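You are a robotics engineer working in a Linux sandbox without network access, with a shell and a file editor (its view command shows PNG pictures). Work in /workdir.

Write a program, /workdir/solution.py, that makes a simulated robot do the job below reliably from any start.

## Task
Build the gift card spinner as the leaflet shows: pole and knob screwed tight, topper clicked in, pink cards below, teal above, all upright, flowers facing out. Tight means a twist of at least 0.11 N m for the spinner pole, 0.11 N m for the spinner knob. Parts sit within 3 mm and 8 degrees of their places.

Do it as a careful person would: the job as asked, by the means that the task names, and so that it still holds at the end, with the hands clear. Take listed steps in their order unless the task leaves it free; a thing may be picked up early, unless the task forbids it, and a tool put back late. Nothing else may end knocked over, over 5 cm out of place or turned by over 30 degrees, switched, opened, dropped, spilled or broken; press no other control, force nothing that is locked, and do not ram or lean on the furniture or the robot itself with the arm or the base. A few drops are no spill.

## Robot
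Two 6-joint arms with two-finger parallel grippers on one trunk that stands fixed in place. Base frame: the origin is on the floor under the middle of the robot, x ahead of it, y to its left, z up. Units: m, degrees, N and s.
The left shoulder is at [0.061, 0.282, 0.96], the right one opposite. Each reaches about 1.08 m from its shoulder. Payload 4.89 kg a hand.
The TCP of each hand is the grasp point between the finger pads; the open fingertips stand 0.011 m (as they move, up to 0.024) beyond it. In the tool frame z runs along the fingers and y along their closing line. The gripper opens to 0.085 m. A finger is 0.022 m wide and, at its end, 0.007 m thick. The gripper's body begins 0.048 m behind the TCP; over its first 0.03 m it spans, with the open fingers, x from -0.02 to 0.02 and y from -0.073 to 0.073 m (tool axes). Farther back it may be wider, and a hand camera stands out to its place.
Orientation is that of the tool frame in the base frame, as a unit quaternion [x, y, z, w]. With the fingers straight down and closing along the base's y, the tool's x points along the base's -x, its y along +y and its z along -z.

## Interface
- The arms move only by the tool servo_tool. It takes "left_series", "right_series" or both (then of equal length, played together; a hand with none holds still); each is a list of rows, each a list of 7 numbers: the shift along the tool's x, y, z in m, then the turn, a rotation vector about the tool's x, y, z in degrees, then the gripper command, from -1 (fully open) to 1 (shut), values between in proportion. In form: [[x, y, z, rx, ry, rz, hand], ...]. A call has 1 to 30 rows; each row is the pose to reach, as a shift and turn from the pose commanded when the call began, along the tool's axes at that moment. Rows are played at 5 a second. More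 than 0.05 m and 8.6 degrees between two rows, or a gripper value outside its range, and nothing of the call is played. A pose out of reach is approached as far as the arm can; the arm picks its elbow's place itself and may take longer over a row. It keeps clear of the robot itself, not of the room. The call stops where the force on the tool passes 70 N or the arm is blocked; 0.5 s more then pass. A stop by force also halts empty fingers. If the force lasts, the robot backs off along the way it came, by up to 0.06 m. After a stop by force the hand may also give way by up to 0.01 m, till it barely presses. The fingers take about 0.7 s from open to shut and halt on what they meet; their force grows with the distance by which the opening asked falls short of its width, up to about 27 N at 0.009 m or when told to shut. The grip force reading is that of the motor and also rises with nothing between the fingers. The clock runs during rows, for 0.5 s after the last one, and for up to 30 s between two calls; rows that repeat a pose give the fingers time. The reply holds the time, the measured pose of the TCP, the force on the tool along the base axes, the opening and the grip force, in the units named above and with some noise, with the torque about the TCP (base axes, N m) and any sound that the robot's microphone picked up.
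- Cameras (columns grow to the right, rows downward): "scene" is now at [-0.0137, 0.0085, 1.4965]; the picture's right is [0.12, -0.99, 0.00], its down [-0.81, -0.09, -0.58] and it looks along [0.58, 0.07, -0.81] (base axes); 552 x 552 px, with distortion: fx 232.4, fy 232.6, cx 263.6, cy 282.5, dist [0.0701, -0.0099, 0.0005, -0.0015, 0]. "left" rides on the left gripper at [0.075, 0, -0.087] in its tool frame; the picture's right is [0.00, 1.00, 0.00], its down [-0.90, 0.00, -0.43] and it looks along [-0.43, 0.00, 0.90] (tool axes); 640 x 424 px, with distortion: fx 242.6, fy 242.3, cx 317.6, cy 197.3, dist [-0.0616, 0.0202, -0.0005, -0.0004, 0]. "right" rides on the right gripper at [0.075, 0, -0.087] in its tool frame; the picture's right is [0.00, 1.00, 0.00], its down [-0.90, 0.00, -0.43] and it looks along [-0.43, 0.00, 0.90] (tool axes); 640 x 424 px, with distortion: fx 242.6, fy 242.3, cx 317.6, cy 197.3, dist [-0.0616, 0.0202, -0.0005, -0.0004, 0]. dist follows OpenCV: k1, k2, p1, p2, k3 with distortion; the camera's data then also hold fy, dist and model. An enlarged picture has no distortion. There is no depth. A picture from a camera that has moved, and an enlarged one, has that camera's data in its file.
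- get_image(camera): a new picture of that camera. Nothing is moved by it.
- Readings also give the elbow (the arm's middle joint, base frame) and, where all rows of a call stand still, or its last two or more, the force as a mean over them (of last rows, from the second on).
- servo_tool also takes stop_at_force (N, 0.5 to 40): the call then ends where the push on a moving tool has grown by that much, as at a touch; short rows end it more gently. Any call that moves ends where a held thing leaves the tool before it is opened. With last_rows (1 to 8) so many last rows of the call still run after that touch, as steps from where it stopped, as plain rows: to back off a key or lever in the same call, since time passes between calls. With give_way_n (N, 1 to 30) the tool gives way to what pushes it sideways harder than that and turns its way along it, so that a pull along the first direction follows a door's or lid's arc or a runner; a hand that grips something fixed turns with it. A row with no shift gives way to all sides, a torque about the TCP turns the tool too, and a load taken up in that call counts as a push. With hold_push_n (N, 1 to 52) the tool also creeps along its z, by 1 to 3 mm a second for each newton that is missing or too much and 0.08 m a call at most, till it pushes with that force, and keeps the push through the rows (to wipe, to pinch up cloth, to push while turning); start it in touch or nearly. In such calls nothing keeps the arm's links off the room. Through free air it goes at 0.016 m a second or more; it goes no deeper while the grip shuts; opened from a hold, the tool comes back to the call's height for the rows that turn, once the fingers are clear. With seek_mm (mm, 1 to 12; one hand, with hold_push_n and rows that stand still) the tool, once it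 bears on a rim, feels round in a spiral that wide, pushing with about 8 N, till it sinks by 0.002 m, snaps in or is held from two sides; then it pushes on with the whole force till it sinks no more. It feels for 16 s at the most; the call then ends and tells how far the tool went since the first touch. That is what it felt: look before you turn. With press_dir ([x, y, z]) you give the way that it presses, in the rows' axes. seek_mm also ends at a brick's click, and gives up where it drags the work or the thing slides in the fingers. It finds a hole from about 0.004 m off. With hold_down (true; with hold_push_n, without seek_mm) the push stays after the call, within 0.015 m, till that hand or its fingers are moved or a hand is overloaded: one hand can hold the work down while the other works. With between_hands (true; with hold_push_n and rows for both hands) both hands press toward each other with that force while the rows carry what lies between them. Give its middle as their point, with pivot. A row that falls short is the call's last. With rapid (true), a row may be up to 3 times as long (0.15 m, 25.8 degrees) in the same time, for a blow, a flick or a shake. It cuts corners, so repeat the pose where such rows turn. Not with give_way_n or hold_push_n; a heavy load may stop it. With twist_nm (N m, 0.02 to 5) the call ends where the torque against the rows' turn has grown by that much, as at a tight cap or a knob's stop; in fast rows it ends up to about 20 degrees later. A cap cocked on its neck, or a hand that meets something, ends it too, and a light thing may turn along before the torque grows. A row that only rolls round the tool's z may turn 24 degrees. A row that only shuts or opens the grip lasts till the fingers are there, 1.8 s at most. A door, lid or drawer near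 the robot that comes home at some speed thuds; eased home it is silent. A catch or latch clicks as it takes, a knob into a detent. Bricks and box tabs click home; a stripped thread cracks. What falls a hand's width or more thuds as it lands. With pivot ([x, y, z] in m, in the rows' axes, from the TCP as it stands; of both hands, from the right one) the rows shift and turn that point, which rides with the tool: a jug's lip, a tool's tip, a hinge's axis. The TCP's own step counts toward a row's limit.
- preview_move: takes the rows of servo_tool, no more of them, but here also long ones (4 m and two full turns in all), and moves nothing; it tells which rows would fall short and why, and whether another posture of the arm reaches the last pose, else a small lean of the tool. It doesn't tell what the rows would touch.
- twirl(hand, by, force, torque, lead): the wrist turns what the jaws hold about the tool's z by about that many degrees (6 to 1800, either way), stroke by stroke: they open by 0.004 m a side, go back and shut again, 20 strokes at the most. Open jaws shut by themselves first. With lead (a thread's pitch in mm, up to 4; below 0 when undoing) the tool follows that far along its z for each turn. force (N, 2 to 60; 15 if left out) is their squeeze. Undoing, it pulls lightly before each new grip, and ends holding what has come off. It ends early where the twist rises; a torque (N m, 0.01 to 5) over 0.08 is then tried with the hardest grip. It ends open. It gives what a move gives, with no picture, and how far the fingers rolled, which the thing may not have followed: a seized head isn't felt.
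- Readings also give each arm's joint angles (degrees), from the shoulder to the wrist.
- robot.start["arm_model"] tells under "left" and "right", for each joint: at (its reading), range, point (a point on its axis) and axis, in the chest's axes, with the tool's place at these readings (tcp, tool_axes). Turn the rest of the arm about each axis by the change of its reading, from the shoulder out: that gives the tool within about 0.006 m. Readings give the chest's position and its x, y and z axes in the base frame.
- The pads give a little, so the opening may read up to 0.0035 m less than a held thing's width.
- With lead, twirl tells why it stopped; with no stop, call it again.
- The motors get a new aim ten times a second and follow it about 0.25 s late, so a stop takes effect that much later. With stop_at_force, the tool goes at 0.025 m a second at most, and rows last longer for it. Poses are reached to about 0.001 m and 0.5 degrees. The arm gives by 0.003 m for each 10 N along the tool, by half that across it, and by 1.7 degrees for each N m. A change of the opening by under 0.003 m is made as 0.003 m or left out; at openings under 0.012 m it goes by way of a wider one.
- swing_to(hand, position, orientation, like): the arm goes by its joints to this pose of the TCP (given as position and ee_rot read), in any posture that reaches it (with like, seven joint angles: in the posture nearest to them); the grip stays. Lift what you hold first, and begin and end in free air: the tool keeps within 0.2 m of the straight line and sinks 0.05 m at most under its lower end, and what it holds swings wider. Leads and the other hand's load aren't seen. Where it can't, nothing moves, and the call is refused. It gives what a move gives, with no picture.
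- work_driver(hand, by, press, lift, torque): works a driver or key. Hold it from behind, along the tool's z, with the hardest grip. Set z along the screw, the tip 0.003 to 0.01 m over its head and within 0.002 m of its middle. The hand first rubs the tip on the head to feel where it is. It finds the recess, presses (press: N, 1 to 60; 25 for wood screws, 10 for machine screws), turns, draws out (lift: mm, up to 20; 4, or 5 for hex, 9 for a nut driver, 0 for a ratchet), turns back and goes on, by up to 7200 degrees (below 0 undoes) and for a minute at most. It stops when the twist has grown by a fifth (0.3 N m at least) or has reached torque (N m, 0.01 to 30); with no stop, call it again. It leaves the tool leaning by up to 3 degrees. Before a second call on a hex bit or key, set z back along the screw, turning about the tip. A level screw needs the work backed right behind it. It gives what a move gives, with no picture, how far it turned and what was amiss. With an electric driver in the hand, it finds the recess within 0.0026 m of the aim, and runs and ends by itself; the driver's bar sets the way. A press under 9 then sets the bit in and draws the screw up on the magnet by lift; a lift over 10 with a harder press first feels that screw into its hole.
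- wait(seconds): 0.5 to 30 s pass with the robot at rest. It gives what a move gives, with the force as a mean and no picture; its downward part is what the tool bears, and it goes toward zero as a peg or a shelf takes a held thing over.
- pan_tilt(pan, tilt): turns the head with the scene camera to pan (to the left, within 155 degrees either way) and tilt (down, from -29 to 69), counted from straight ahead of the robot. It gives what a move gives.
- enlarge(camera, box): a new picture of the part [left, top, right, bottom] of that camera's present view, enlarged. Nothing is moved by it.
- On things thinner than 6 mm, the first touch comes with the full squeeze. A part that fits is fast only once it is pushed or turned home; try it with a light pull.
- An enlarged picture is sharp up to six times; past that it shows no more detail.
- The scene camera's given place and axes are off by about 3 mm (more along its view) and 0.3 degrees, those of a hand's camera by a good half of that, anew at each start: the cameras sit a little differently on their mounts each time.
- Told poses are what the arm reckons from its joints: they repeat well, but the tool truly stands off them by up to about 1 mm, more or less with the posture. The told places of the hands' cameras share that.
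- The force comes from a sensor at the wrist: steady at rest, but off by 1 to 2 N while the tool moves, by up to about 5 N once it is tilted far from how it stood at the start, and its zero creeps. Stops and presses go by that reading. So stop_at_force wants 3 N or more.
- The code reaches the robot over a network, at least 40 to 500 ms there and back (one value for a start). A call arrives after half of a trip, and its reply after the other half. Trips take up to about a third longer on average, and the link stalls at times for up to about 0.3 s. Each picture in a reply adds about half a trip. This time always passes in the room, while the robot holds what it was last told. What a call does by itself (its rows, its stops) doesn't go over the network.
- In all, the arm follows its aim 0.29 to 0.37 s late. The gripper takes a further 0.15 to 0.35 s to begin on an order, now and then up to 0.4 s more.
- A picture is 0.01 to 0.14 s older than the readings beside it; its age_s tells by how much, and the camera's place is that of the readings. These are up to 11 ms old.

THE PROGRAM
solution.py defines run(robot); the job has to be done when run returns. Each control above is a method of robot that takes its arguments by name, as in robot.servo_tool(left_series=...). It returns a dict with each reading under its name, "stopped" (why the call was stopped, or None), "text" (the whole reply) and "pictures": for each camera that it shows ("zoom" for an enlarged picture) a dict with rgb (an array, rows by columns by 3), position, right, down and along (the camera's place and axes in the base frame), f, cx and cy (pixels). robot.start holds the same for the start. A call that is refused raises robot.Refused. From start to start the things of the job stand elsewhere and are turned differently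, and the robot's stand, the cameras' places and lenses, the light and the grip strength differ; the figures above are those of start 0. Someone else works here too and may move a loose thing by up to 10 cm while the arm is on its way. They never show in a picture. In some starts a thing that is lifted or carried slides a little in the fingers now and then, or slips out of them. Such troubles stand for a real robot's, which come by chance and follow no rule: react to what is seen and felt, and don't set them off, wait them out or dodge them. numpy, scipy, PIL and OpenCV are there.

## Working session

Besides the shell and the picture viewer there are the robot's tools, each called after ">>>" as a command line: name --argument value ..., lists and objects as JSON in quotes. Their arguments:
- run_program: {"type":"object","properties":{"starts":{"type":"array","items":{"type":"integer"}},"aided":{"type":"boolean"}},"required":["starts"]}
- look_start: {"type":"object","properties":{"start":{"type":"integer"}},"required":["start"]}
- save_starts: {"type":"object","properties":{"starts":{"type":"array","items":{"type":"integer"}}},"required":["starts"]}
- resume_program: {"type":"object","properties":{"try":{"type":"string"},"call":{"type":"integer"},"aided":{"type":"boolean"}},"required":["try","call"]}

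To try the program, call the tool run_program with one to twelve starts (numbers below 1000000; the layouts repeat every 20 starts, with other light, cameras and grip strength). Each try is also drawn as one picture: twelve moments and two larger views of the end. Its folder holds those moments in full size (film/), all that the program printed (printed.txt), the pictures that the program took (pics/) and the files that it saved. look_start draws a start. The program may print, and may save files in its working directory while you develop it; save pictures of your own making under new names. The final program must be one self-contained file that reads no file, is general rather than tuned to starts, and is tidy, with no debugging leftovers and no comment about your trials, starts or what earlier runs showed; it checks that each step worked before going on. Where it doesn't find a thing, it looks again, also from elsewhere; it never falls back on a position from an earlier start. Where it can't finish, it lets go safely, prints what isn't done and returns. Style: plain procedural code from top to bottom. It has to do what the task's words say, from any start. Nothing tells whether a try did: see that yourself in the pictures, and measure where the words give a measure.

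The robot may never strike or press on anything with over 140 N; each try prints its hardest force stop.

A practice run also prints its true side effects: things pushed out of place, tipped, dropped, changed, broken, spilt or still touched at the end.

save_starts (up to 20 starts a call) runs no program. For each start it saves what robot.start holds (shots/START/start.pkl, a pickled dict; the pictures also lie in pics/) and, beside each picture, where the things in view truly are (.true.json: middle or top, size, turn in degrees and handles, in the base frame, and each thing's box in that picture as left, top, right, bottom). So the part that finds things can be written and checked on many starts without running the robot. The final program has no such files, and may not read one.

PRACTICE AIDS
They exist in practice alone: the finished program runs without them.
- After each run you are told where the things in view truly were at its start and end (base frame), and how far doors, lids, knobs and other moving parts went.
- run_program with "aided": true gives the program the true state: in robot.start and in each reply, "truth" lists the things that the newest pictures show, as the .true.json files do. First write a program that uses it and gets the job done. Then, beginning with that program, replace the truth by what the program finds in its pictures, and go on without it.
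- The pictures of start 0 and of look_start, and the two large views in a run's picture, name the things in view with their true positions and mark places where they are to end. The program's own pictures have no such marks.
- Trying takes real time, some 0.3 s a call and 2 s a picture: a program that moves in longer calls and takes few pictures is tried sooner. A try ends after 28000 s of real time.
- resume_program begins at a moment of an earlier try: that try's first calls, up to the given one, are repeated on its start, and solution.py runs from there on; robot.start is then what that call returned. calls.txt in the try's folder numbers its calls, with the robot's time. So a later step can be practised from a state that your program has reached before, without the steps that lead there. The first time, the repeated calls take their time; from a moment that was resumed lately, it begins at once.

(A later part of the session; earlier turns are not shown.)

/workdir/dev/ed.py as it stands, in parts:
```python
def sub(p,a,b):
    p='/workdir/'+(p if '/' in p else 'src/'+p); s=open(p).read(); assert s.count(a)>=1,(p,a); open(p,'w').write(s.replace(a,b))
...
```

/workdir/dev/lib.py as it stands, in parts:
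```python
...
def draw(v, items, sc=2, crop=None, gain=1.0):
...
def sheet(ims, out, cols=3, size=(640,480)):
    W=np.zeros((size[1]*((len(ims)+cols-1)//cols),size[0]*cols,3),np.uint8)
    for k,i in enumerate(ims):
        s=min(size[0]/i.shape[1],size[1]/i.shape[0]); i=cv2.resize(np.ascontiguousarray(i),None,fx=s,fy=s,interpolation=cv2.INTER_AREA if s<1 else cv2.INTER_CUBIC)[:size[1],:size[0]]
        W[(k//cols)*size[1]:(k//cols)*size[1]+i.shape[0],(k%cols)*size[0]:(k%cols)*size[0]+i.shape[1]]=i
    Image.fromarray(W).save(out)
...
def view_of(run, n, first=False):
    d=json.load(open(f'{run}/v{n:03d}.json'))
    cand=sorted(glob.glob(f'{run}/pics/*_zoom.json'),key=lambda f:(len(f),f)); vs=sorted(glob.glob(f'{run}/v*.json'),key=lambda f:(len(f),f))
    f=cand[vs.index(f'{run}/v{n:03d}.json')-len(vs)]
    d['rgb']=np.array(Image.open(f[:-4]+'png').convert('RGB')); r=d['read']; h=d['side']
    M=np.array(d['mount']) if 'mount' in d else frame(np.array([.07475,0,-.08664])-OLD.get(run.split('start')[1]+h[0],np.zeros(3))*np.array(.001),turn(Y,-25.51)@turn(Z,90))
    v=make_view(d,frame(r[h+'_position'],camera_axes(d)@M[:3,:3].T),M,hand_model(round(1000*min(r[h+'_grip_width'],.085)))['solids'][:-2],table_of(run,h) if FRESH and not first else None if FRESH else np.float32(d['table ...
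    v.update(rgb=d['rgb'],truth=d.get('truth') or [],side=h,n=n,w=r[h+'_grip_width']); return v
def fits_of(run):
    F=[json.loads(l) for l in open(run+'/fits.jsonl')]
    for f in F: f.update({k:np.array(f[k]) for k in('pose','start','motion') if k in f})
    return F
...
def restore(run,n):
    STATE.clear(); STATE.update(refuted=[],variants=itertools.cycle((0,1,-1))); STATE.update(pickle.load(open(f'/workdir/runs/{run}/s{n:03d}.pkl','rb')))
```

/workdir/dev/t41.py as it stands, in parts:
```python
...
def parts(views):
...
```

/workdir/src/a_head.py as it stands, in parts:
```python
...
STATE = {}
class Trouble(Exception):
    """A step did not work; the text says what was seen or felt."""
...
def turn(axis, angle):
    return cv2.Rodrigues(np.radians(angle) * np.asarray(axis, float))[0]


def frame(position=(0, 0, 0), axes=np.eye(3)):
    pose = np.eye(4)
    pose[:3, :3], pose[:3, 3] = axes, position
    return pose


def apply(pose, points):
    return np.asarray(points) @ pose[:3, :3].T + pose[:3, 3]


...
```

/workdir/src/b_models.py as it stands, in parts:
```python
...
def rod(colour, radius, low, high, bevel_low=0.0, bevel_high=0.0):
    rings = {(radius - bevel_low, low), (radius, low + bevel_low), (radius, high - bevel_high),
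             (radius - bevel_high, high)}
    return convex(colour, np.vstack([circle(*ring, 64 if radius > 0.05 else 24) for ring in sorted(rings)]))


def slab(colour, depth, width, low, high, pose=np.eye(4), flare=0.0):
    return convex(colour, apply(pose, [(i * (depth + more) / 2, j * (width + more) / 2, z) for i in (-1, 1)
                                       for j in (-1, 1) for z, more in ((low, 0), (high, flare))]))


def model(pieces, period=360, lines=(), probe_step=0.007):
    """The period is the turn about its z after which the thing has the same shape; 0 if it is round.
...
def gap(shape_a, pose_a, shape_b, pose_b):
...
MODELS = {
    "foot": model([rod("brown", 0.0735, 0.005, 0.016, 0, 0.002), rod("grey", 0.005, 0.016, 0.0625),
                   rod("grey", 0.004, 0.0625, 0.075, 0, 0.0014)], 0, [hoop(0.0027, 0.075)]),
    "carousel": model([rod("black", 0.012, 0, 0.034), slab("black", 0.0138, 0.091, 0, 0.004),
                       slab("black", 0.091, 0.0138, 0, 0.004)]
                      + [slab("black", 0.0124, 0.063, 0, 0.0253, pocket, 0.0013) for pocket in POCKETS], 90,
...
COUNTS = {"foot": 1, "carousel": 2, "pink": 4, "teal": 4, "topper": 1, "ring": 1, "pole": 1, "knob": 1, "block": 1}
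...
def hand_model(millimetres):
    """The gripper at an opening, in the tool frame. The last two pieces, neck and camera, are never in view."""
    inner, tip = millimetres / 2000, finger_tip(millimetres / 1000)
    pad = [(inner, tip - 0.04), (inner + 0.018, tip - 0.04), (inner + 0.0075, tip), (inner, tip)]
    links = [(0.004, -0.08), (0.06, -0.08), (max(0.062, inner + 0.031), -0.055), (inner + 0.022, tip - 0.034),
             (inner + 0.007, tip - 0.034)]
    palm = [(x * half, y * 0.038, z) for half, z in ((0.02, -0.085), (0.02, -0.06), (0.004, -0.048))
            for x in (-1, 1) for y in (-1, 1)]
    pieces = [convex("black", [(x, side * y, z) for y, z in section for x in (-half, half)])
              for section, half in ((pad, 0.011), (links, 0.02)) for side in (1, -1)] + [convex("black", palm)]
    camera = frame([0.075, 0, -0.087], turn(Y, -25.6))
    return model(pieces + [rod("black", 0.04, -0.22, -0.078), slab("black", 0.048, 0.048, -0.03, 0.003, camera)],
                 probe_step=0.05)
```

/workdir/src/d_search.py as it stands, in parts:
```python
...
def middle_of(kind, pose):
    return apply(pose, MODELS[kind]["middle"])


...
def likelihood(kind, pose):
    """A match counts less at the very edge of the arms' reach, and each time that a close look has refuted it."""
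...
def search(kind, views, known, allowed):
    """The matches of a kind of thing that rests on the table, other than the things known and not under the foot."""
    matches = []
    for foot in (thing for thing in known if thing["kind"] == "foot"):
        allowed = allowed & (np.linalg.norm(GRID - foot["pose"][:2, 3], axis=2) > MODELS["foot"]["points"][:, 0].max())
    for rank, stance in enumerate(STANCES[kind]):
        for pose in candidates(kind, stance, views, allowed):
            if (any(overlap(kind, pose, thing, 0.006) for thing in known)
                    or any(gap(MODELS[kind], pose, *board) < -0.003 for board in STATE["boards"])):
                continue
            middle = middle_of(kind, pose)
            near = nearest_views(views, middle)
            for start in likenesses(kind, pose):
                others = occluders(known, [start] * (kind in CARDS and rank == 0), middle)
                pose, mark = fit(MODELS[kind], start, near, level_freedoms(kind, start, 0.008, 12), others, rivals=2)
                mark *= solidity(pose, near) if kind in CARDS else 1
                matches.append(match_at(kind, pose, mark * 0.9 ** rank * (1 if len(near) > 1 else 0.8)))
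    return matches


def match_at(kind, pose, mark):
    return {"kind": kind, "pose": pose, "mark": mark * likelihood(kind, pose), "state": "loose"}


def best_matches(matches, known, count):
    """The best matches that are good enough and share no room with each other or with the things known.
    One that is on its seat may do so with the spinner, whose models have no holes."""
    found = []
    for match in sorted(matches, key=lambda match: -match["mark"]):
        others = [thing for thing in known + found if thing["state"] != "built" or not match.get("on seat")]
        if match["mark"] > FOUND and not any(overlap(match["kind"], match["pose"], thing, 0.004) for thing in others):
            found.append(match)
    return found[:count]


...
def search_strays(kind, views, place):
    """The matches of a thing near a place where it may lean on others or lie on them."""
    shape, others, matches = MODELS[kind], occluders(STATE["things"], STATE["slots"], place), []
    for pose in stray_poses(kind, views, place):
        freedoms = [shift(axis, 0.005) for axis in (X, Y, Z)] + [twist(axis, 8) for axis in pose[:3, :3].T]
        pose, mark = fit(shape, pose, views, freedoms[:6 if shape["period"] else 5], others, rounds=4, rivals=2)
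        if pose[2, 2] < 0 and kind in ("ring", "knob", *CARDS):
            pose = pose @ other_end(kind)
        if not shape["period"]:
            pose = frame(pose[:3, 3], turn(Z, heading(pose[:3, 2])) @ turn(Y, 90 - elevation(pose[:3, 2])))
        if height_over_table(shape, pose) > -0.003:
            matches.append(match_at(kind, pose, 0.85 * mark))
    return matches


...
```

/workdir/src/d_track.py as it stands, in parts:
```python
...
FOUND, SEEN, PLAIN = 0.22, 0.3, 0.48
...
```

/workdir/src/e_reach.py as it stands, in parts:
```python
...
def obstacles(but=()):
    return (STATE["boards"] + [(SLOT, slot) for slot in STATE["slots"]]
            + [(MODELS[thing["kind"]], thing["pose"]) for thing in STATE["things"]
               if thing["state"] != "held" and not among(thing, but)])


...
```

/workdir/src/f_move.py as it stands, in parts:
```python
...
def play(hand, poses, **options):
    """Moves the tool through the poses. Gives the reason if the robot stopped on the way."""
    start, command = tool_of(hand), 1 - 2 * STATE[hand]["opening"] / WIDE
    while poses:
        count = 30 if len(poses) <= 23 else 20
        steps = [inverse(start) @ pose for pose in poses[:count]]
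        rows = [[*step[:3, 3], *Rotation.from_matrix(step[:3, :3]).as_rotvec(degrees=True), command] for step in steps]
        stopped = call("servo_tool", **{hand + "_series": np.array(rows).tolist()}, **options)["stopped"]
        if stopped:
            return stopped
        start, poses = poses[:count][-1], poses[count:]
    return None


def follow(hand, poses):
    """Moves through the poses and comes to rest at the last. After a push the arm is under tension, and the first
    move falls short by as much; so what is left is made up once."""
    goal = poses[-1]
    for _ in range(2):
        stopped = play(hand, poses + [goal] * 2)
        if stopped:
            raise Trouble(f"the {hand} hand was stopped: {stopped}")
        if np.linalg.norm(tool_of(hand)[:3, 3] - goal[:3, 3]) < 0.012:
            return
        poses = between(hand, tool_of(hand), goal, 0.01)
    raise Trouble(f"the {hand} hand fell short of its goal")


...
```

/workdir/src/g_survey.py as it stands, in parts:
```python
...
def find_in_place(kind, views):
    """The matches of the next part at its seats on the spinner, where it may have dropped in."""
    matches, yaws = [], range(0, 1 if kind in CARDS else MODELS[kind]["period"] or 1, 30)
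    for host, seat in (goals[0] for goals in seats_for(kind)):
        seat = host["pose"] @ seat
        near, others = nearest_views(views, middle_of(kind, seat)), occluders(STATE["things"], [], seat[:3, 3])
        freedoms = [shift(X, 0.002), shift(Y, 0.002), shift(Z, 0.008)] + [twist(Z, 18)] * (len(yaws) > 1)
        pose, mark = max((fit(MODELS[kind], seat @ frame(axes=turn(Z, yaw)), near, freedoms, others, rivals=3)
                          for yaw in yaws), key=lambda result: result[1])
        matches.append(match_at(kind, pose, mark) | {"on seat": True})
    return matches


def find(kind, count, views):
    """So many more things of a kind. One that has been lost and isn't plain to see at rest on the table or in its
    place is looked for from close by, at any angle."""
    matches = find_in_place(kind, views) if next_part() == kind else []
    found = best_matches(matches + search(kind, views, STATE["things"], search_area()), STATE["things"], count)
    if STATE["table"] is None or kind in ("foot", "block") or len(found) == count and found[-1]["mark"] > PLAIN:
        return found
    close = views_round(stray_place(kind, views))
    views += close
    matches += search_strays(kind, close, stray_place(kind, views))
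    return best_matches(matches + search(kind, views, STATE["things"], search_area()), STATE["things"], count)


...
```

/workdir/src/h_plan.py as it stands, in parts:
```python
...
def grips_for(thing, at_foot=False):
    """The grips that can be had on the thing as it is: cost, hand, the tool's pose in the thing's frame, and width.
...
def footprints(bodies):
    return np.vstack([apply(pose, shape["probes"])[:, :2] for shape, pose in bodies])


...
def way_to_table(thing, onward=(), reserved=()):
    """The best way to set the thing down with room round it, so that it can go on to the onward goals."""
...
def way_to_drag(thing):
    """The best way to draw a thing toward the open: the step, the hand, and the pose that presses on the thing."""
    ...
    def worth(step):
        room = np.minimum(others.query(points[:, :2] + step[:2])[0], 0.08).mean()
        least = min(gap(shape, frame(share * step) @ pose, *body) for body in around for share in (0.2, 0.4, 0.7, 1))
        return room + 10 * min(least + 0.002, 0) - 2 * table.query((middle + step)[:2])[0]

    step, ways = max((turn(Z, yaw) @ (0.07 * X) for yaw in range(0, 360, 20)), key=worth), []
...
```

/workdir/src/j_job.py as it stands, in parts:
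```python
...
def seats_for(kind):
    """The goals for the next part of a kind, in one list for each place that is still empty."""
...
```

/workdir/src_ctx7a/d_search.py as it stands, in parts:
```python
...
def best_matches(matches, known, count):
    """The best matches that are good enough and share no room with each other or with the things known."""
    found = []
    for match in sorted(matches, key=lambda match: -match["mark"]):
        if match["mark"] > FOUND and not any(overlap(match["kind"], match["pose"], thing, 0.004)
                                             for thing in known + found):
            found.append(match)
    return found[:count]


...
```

```bash
cd /workdir && export OMP_NUM_THREADS=1 OPENBLAS_NUM_THREADS=1; (python3 dev/sim.py 0 1 2 3 4 5 6 7 8 9 > s_old1.txt 2>&1 &); python3 dev/sim.py 10 11 12 13 14 15 16 17 18 19 > s_old2.txt 2>&1; sleep 15; cat > /tmp/e7.py <<'EOF'
exec(open('/workdir/dev/ed.py').read())
sub('src/b_models.py', '''    return model(pieces + [rod("black", 0.04, -0.22, -0.078), slab("black", 0.048, 0.048, -0.03, 0.003, camera)],
                 probe_step=0.05)''', '''    neck = slab("black", 0.08, 0.09, -0.22, -0.078)
    return model(pieces + [neck, slab("black", 0.048, 0.048, -0.03, 0.003, camera)], probe_step=0.05)''')
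sub('src/f_move.py', '''        if stopped:
            raise Trouble(f"the {hand} hand was stopped: {stopped}")
''', '''        if stopped and "left the tool" not in stopped:
            STATE[hand]["dead ends"].append(goal)
            STATE["in doubt"] = True
        if stopped:
            raise Trouble(f"the {hand} hand was stopped: {stopped}")
''')
sub('src/f_move.py', '''    move falls short by as much; so what is left is made up once."""''', '''    move falls short by as much; so what is left is made up once. After a knock the goal is not tried again."""''')
sub('src/d_search.py', '''                matches.append(match_at(kind, pose, mark * 0.9 ** rank * (1 if len(near) > 1 else 0.8)))
''', '''                mark *= (0.8 if STATE["table"] is None else 0.9) ** rank * (1 if len(near) > 1 else 0.8)
                matches.append(match_at(kind, pose, mark))
''')
sub('src/d_search.py', '''def match_at(kind, pose, mark):
    return {"kind": kind, "pose": pose, "mark": mark * likelihood(kind, pose), "state": "loose"}
''', '''def match_at(kind, pose, mark, may_cut=()):
    """As the models have no holes, a match may have to cut into some kinds of built parts."""
    return {"kind": kind, "pose": pose, "mark": mark * likelihood(kind, pose), "state": "loose", "may cut": may_cut}
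''')
sub('src/d_search.py', '''    """The best matches that are good enough and share no room with each other or with the things known.
    One that is on its seat may do so with the spinner, whose models have no holes."""''', '''    """The best matches that are good enough and share no room with each other or with the things known."""''')
sub('src/d_search.py', '''thing["state"] != "built" or not match.get("on seat")]''', '''thing["state"] != "built" or thing["kind"] not in match["may cut"]]''')
sub('src/d_search.py', '''match_at(kind, pose, 0.85 * mark))''', '''match_at(kind, pose, 0.85 * mark, ("foot", "pole") if kind in ("ring", "carousel") else ()))''')
sub('src/g_survey.py', '''match_at(kind, pose, mark) | {"on seat": True})''', '''match_at(kind, pose, mark, may_cut=COUNTS))''')
sub('src/g_survey.py', '''def find(kind, count, views):''', '''def is_plain(match):
    """Whether a match is a good one, and is on its seat or else has nothing to lean on."""
    return match["mark"] > PLAIN and (bool(match["may cut"]) or all(
        gap(MODELS[match["kind"]], match["pose"], *body) > 0.003 for body in obstacles()))


def find(kind, count, views):''')
sub('src/g_survey.py', '''len(found) == count and found[-1]["mark"] > PLAIN:''', '''len(found) == count and all(map(is_plain, found)):''')
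sub('src/h_plan.py', '''        least = min(gap(shape, frame(share * step) @ pose, *body) for body in around for share in (0.2, 0.4, 0.7, 1))
        return room + 10 * min(least + 0.002, 0) - 2 * table.query((middle + step)[:2])[0]
''', '''        least = min(gap(shape, frame(share * step) @ pose, *body) for body in around for share in (0.2, 0.4, 0.7, 1))
        return room + 10 * min(least + 0.002, 0) + 8 * min(least, 0.006) - 2 * table.query((middle + step)[:2])[0]
''')
EOF
python3 /tmp/e7.py; (python3 dev/sim.py 0 1 2 3 4 5 6 7 8 9 > s_new1.txt 2>&1 &); python3 dev/sim.py 10 11 12 13 14 15 16 17 18 19 > s_new2.txt 2>&1; sleep 15; diff <(cat s_old1.txt s_old2.txt | sed 's/ cpu.*//') <(cat s_new1.txt s_new2.txt | sed 's/ cpu.*//') | cut -c1-160; grep -c "is built" s_new?.txt
```

```text
8c8
<    start 3 {'caro': 3, 'foot': 1, 'ring': 2, 'pole': 1, 'pink': 4, 'knob': 2, 'teal': 4, 'topp': 1} sim 889
---
>    start 3 {'caro': 3, 'foot': 1, 'ring': 2, 'pole': 1, 'pink': 4, 'knob': 2, 'teal': 4, 'topp': 1} sim 890
10c10
<    start 4 {'foot': 1, 'ring': 2, 'caro': 2, 'pole': 1, 'pink': 4, 'knob': 3, 'teal': 4, 'topp': 2} sim 898
---
>    start 4 {'foot': 1, 'ring': 2, 'caro': 2, 'pole': 1, 'pink': 4, 'knob': 3, 'teal': 4, 'topp': 2} sim 911
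12c12
<    start 5 {'ring': 1, 'caro': 2, 'pole': 1, 'pink': 4, 'knob': 3, 'teal': 4, 'topp': 2} sim 880
---
>    start 5 {'ring': 1, 'caro': 2, 'pole': 1, 'pink': 4, 'knob': 3, 'teal': 4, 'topp': 2} sim 883
18c18
<    start 8 {'ring': 1, 'caro': 2, 'pole': 1, 'pink': 4, 'knob': 2, 'teal': 4, 'topp': 1} sim 806
---
>    start 8 {'ring': 1, 'caro': 2, 'pole': 1, 'pink': 4, 'knob': 3, 'teal': 4, 'topp': 1} sim 826
32c32
<    start 15 {'knob': 3, 'foot': 1, 'ring': 1, 'caro': 2, 'pole': 1, 'pink': 4, 'teal': 4, 'topp': 1} sim 886
---
>    start 15 {'knob': 3, 'foot': 1, 'ring': 1, 'caro': 2, 'pole': 1, 'pink': 4, 'teal': 4, 'topp': 1} sim 884
s_new1.txt:10
s_new2.txt:10
```

```bash
cd /workdir && cat > dev/t66.py <<'EOF'
exec(open('/workdir/dev/lib.py').read())
def state_at(run, pk, after):
    restore(run, pk)
    f = next(f for f in fits_of('/workdir/runs/' + run) if f['views'][0] > after)
    STATE['things'] = [dict(t, pose=np.array(t['pose'])) for t in f['before']]
    return STATE['things'][f['first']]
run = '024_start118'; pk = max(int(f[-7:-4]) for f in glob.glob(f'/workdir/runs/{run}/s???.pkl') if int(f[-7:-4]) < 286)
for after in (286, 367, 456, 497):
    t = state_at(run, pk, after); w = way_to_drag(t)
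    n = t['pose'][:3, 0] * np.sign(t['pose'][2, 0])
    print(t['kind'], middle_of('pink', t['pose']), 'downhill', n, 'step', w['step'], round(w['cost'], 1), w['tool'][:3, 3], [np.round(x['pose'][:2, 3], 3) for x in STATE['things'] if x['kind'] in ('block', 'carousel')])
run = '024_start125'; R = '/workdir/runs/' + run; restore(run, max(int(f[-7:-4]) for f in glob.glob(R + '/s???.pkl') if int(f[-7:-4]) < 100))
close = [view_of(R, n) for n in (104, 106, 108, 110)]
STATE['things'] = [t for t in STATE['things'] if not (t['kind'] == 'carousel' and t['state'] == 'held')]
m = best_matches(search_strays('carousel', close, np.array([.54, -.129, .784])), STATE['things'], 1); print(len(m), m[0]['mark'], m[0]['pose'])
STATE['things'] += m; g = grips_for(m[0]); print(len(g))
w = way_to_table(m[0], sum(seats_for('carousel'), [])); print(w['cost'])
w = way_to_drag(m[0]); print(w['cost'], w.get('step'), w.get('tool'))
ims = [draw(v, [('carousel', m[0]['pose'])], 1, 90) for v in close]; sheet(ims, '/workdir/m.png', 4, (320, 320))
EOF
export OMP_NUM_THREADS=1 OPENBLAS_NUM_THREADS=1; python3 dev/t66.py
```

```text
pink [ 0.7922 -0.2263  0.7577] downhill [-0.4776 -0.0979  0.8731] step [-0.0122  0.0689  0.    ] 5.0 [ 0.7922 -0.2263  0.7839] [array([ 0.685, -0.161]), array([0.62 , 0.149]), array([ 0.831, -0.205])]
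pink [ 0.7967 -0.2031  0.7559] downhill [-0.4174 -0.1664  0.8934] step [-0.0122  0.0689  0.    ] 4.1 [ 0.7967 -0.2031  0.783 ] [array([ 0.685, -0.161]), array([0.62 , 0.149]), array([ 0.84 , -0.191])]
pink [ 0.7977 -0.1785  0.7555] downhill [-0.3433 -0.2219  0.9126] step [-0.0122  0.0689  0.    ] 2.9 [ 0.7977 -0.1785  0.7827] [array([ 0.685, -0.161]), array([0.621, 0.149]), array([ 0.85 , -0.163])]
pink [ 0.799  -0.1662  0.7547] downhill [-0.2973 -0.2706  0.9156] step [-0.0122  0.0689  0.    ] 3.2 [ 0.799  -0.1662  0.7809] [array([ 0.685, -0.161]), array([0.62 , 0.149]), array([ 0.85 , -0.163])]
1 0.4622660869824023 [[-0.6716  0.5313 -0.5163  0.577 ]
 [-0.1302 -0.7707 -0.6238 -0.1128]
 [-0.7294 -0.3517  0.5868  0.8111]
 [ 0.      0.      0.      1.    ]]
61
6.906804539846202
2.3331755670222565 [-0.0122 -0.0689  0.    ] [[-1.      0.      0.      0.5682]
 [ 0.      1.      0.     -0.1234]
 [-0.      0.     -1.      0.8592]
 [ 0.      0.      0.      1.    ]]
```

View /workdir/m.png

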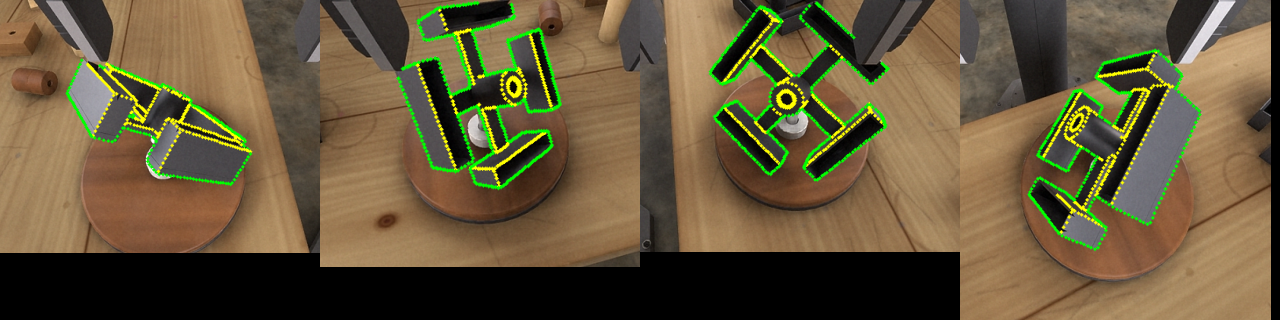

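```bash
cd /workdir && cat > dev/t67.py <<'EOF'
s=open('/workdir/dev/t66.py').read(); exec(s[:s.index('for after in')])
for after in (286,456):
    t = state_at(run, pk, after); shape, pose, around = MODELS['pink'], t['pose'], obstacles([t])
    points = apply(pose, shape['probes']); others = cKDTree(footprints(around))
    print('now', min(gap(shape, pose, *b) for b in around))
    for L in (.03, .07):
        for yaw in range(80, 300, 20):
            step = turn(Z, yaw) @ (L * X)
            print(L, yaw, 'room %.3f' % np.minimum(others.query(points[:, :2] + step[:2])[0], 0.08).mean(), [round(1000 * min(gap(shape, frame(s * step) @ pose, *b) for b in around)) for s in (.2, .4, .7, 1)], end=' | ' if yaw % 40 == 0 else '\n')
        print()
EOF
python3 dev/t67.py
```

```text
now 0.0014136230564867204
0.03 80 room 0.018 [0, -1, -2, -3] | 0.03 100 room 0.019 [1, 1, 1, 1]
0.03 120 room 0.020 [2, 3, 5, 2] | 0.03 140 room 0.022 [3, 5, 2, -6]
0.03 160 room 0.022 [4, 5, -2, -3] | 0.03 180 room 0.020 [4, 2, -1, -3]
0.03 200 room 0.017 [2, -1, -3, -2] | 0.03 220 room 0.015 [1, -2, -2, -2]
0.03 240 room 0.014 [0, -3, -2, -5] | 0.03 260 room 0.013 [0, -2, -3, -4]
0.03 280 room 0.013 [0, -2, -2, -3] | 
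0.07 80 room 0.026 [-1, -3, -2, -6] | 0.07 100 room 0.024 [1, 1, 2, 4]
0.07 120 room 0.016 [4, 3, -6, -6] | 0.07 140 room 0.012 [6, -4, -6, -6]
0.07 160 room 0.013 [5, -5, -5, -6] | 0.07 180 room 0.012 [1, -2, -5, -4]
0.07 200 room 0.009 [-1, -2, -3, -5] | 0.07 220 room 0.009 [-2, -3, -2, -6]
0.07 240 room 0.007 [-2, -6, -4, -4] | 0.07 260 room 0.007 [-2, -4, -7, -6]
0.07 280 room 0.008 [-2, -2, -3, -6] | 
now 0.0011603477216960835
0.03 80 room 0.027 [-1, -2, -2, -2] | 0.03 100 room 0.027 [0, 0, 0, 0]
0.03 120 room 0.026 [1, 1, 1, -3] | 0.03 140 room 0.023 [2, 2, -4, -5]
0.03 160 room 0.021 [3, 1, -6, -6] | 0.03 180 room 0.022 [3, 0, -5, -6]
0.03 200 room 0.024 [4, 1, -6, -6] | 0.03 220 room 0.027 [3, 4, -3, -6]
0.03 240 room 0.030 [3, 6, 3, -1] | 0.03 260 room 0.032 [3, 4, 9, 9]
0.03 280 room 0.032 [2, 3, 4, 7] | 
0.07 80 room 0.044 [-2, -2, -5, 0] | 0.07 100 room 0.042 [0, 0, 1, 11]
0.07 120 room 0.028 [2, -3, -2, -2] | 0.07 140 room 0.015 [1, -6, -6, -6]
0.07 160 room 0.009 [-1, -6, -6, -6] | 0.07 180 room 0.009 [-2, -5, -5, -7]
0.07 200 room 0.012 [-1, -6, -6, -6] | 0.07 220 room 0.014 [2, -5, -5, -6]
0.07 240 room 0.022 [6, 0, 0, -3] | 0.07 260 room 0.028 [5, 8, 4, -3]
0.07 280 room 0.030 [3, 6, 7, -3] | 
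```

```bash
cd /workdir && ls && wc -l src/*.py && awk 'length > 120' src/*.py && grep -n "def way_to_drag" -A60 src/h_plan.py
```

```text
__pycache__
all.png
build.sh
dev
m.png
m1.png
m2.png
o1.txt
o2.txt
pics
runs
s_new1.txt
s_new2.txt
s_old1.txt
s_old2.txt
shots
solution.py
src
src_ctx10a
src_ctx10b
src_ctx2
src_ctx3
src_ctx4
src_ctx5
src_ctx6
src_ctx7a
src_ctx7b
src_ctx8a
src_ctx9a
start0
tool_layout.py
x1.py
   75 src/a_head.py
  192 src/b_models.py
   31 src/c_aview.py
  152 src/c_fit.py
  272 src/d_search.py
   86 src/d_track.py
  103 src/e_reach.py
  117 src/f_move.py
  164 src/g_survey.py
  223 src/h_plan.py
  310 src/i_handle.py
  122 src/j_job.py
 1847 total
        others = [thing for thing in known + found if thing["state"] != "built" or thing["kind"] not in match["may cut"]]
184:def way_to_drag(thing):
185-    """The best way to draw a thing toward the open: the step, the hand, and the pose that presses on the thing."""
186-    shape, pose, around = MODELS[thing["kind"]], thing["pose"], obstacles([thing])
187-    middle, points = middle_of(thing["kind"], pose), apply(pose, shape["probes"])
188-    others, table = cKDTree(footprints(around)), cKDTree(table_cells(0))
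189-
190-    def worth(step):
191-        room = np.minimum(others.query(points[:, :2] + step[:2])[0], 0.08).mean()
192-        least = min(gap(shape, frame(share * step) @ pose, *body) for body in around for share in (0.2, 0.4, 0.7, 1))
193-        return room + 10 * min(least + 0.002, 0) + 8 * min(least, 0.006) - 2 * table.query((middle + step)[:2])[0]
194-
195-    step, ways = max((turn(Z, yaw) @ (0.07 * X) for yaw in range(0, 360, 20)), key=worth), []
196-    for share in (0, 0.35, 0.7):
197-        ahead = middle + share * step * np.max((points - middle) @ step) / (step @ step)
198-        column = ahead + np.arange(0.08, -0.08, -0.001)[:, None] * Z
199-        top = column[np.argmin(np.maximum(distances(shape, pose, column), 0))]
200-        for hand, yaw, pitch in itertools.product(HANDS, range(0, 360, 30), (0, 20, 40)):
201-            tool = tool_pose(top, yaw, pitch) @ frame(-finger_tip(0) * Z)
202-            cost = 3 * share + strain(hand, tool, 0.03) + strain(hand, frame(step) @ tool, 0.04)
203-            if cost < np.inf:
204-                cost += sum(crowding(hand, frame(done * step) @ tool, 0, around) for done in (0, 0.5, 1))
205-                ways.append({"cost": cost, "step": step, "hand": hand, "tool": tool})
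206-    return cheapest(ways)
207-
208-
209-def place_for_foot(foot):
210-    """The nearest place at which both arms reach all round the spinner, and the loose parts that are in its way."""
211-    cells = np.vstack([foot["pose"][:2, 3], table_cells()])
212-    parts = things_that_are("loose", "carousel", "ring", "pole", "knob", "topper")
213-    in_way = np.array([np.linalg.norm(cells - middle_of(part["kind"], part["pose"])[:2], axis=1)
214-                       < (0.15 if part["kind"] == "carousel" else 0.122) for part in parts])
215-    reach = np.max([np.linalg.norm(cells - arm_base(hand)[:2], axis=1) for hand in HANDS], axis=0)
216-    room = cKDTree(footprints(obstacles([foot, *parts]))).query(cells)[0]
217-    cost = (np.linalg.norm(cells - cells[0], axis=1) + 0.2 * in_way.sum(0) + 20 * np.maximum(reach - 0.8, 0)
218-            + 100 * np.maximum(0.095 - room, 0) + 8 * np.maximum(0.06 - np.r_[1, inset(cells[1:])], 0))
219-    cost[0] -= 0.12
220-    best = cost.argmin()
221-    return cells[best], [part for part, flags in zip(parts, in_way) if flags[best]]
222-
223-
```

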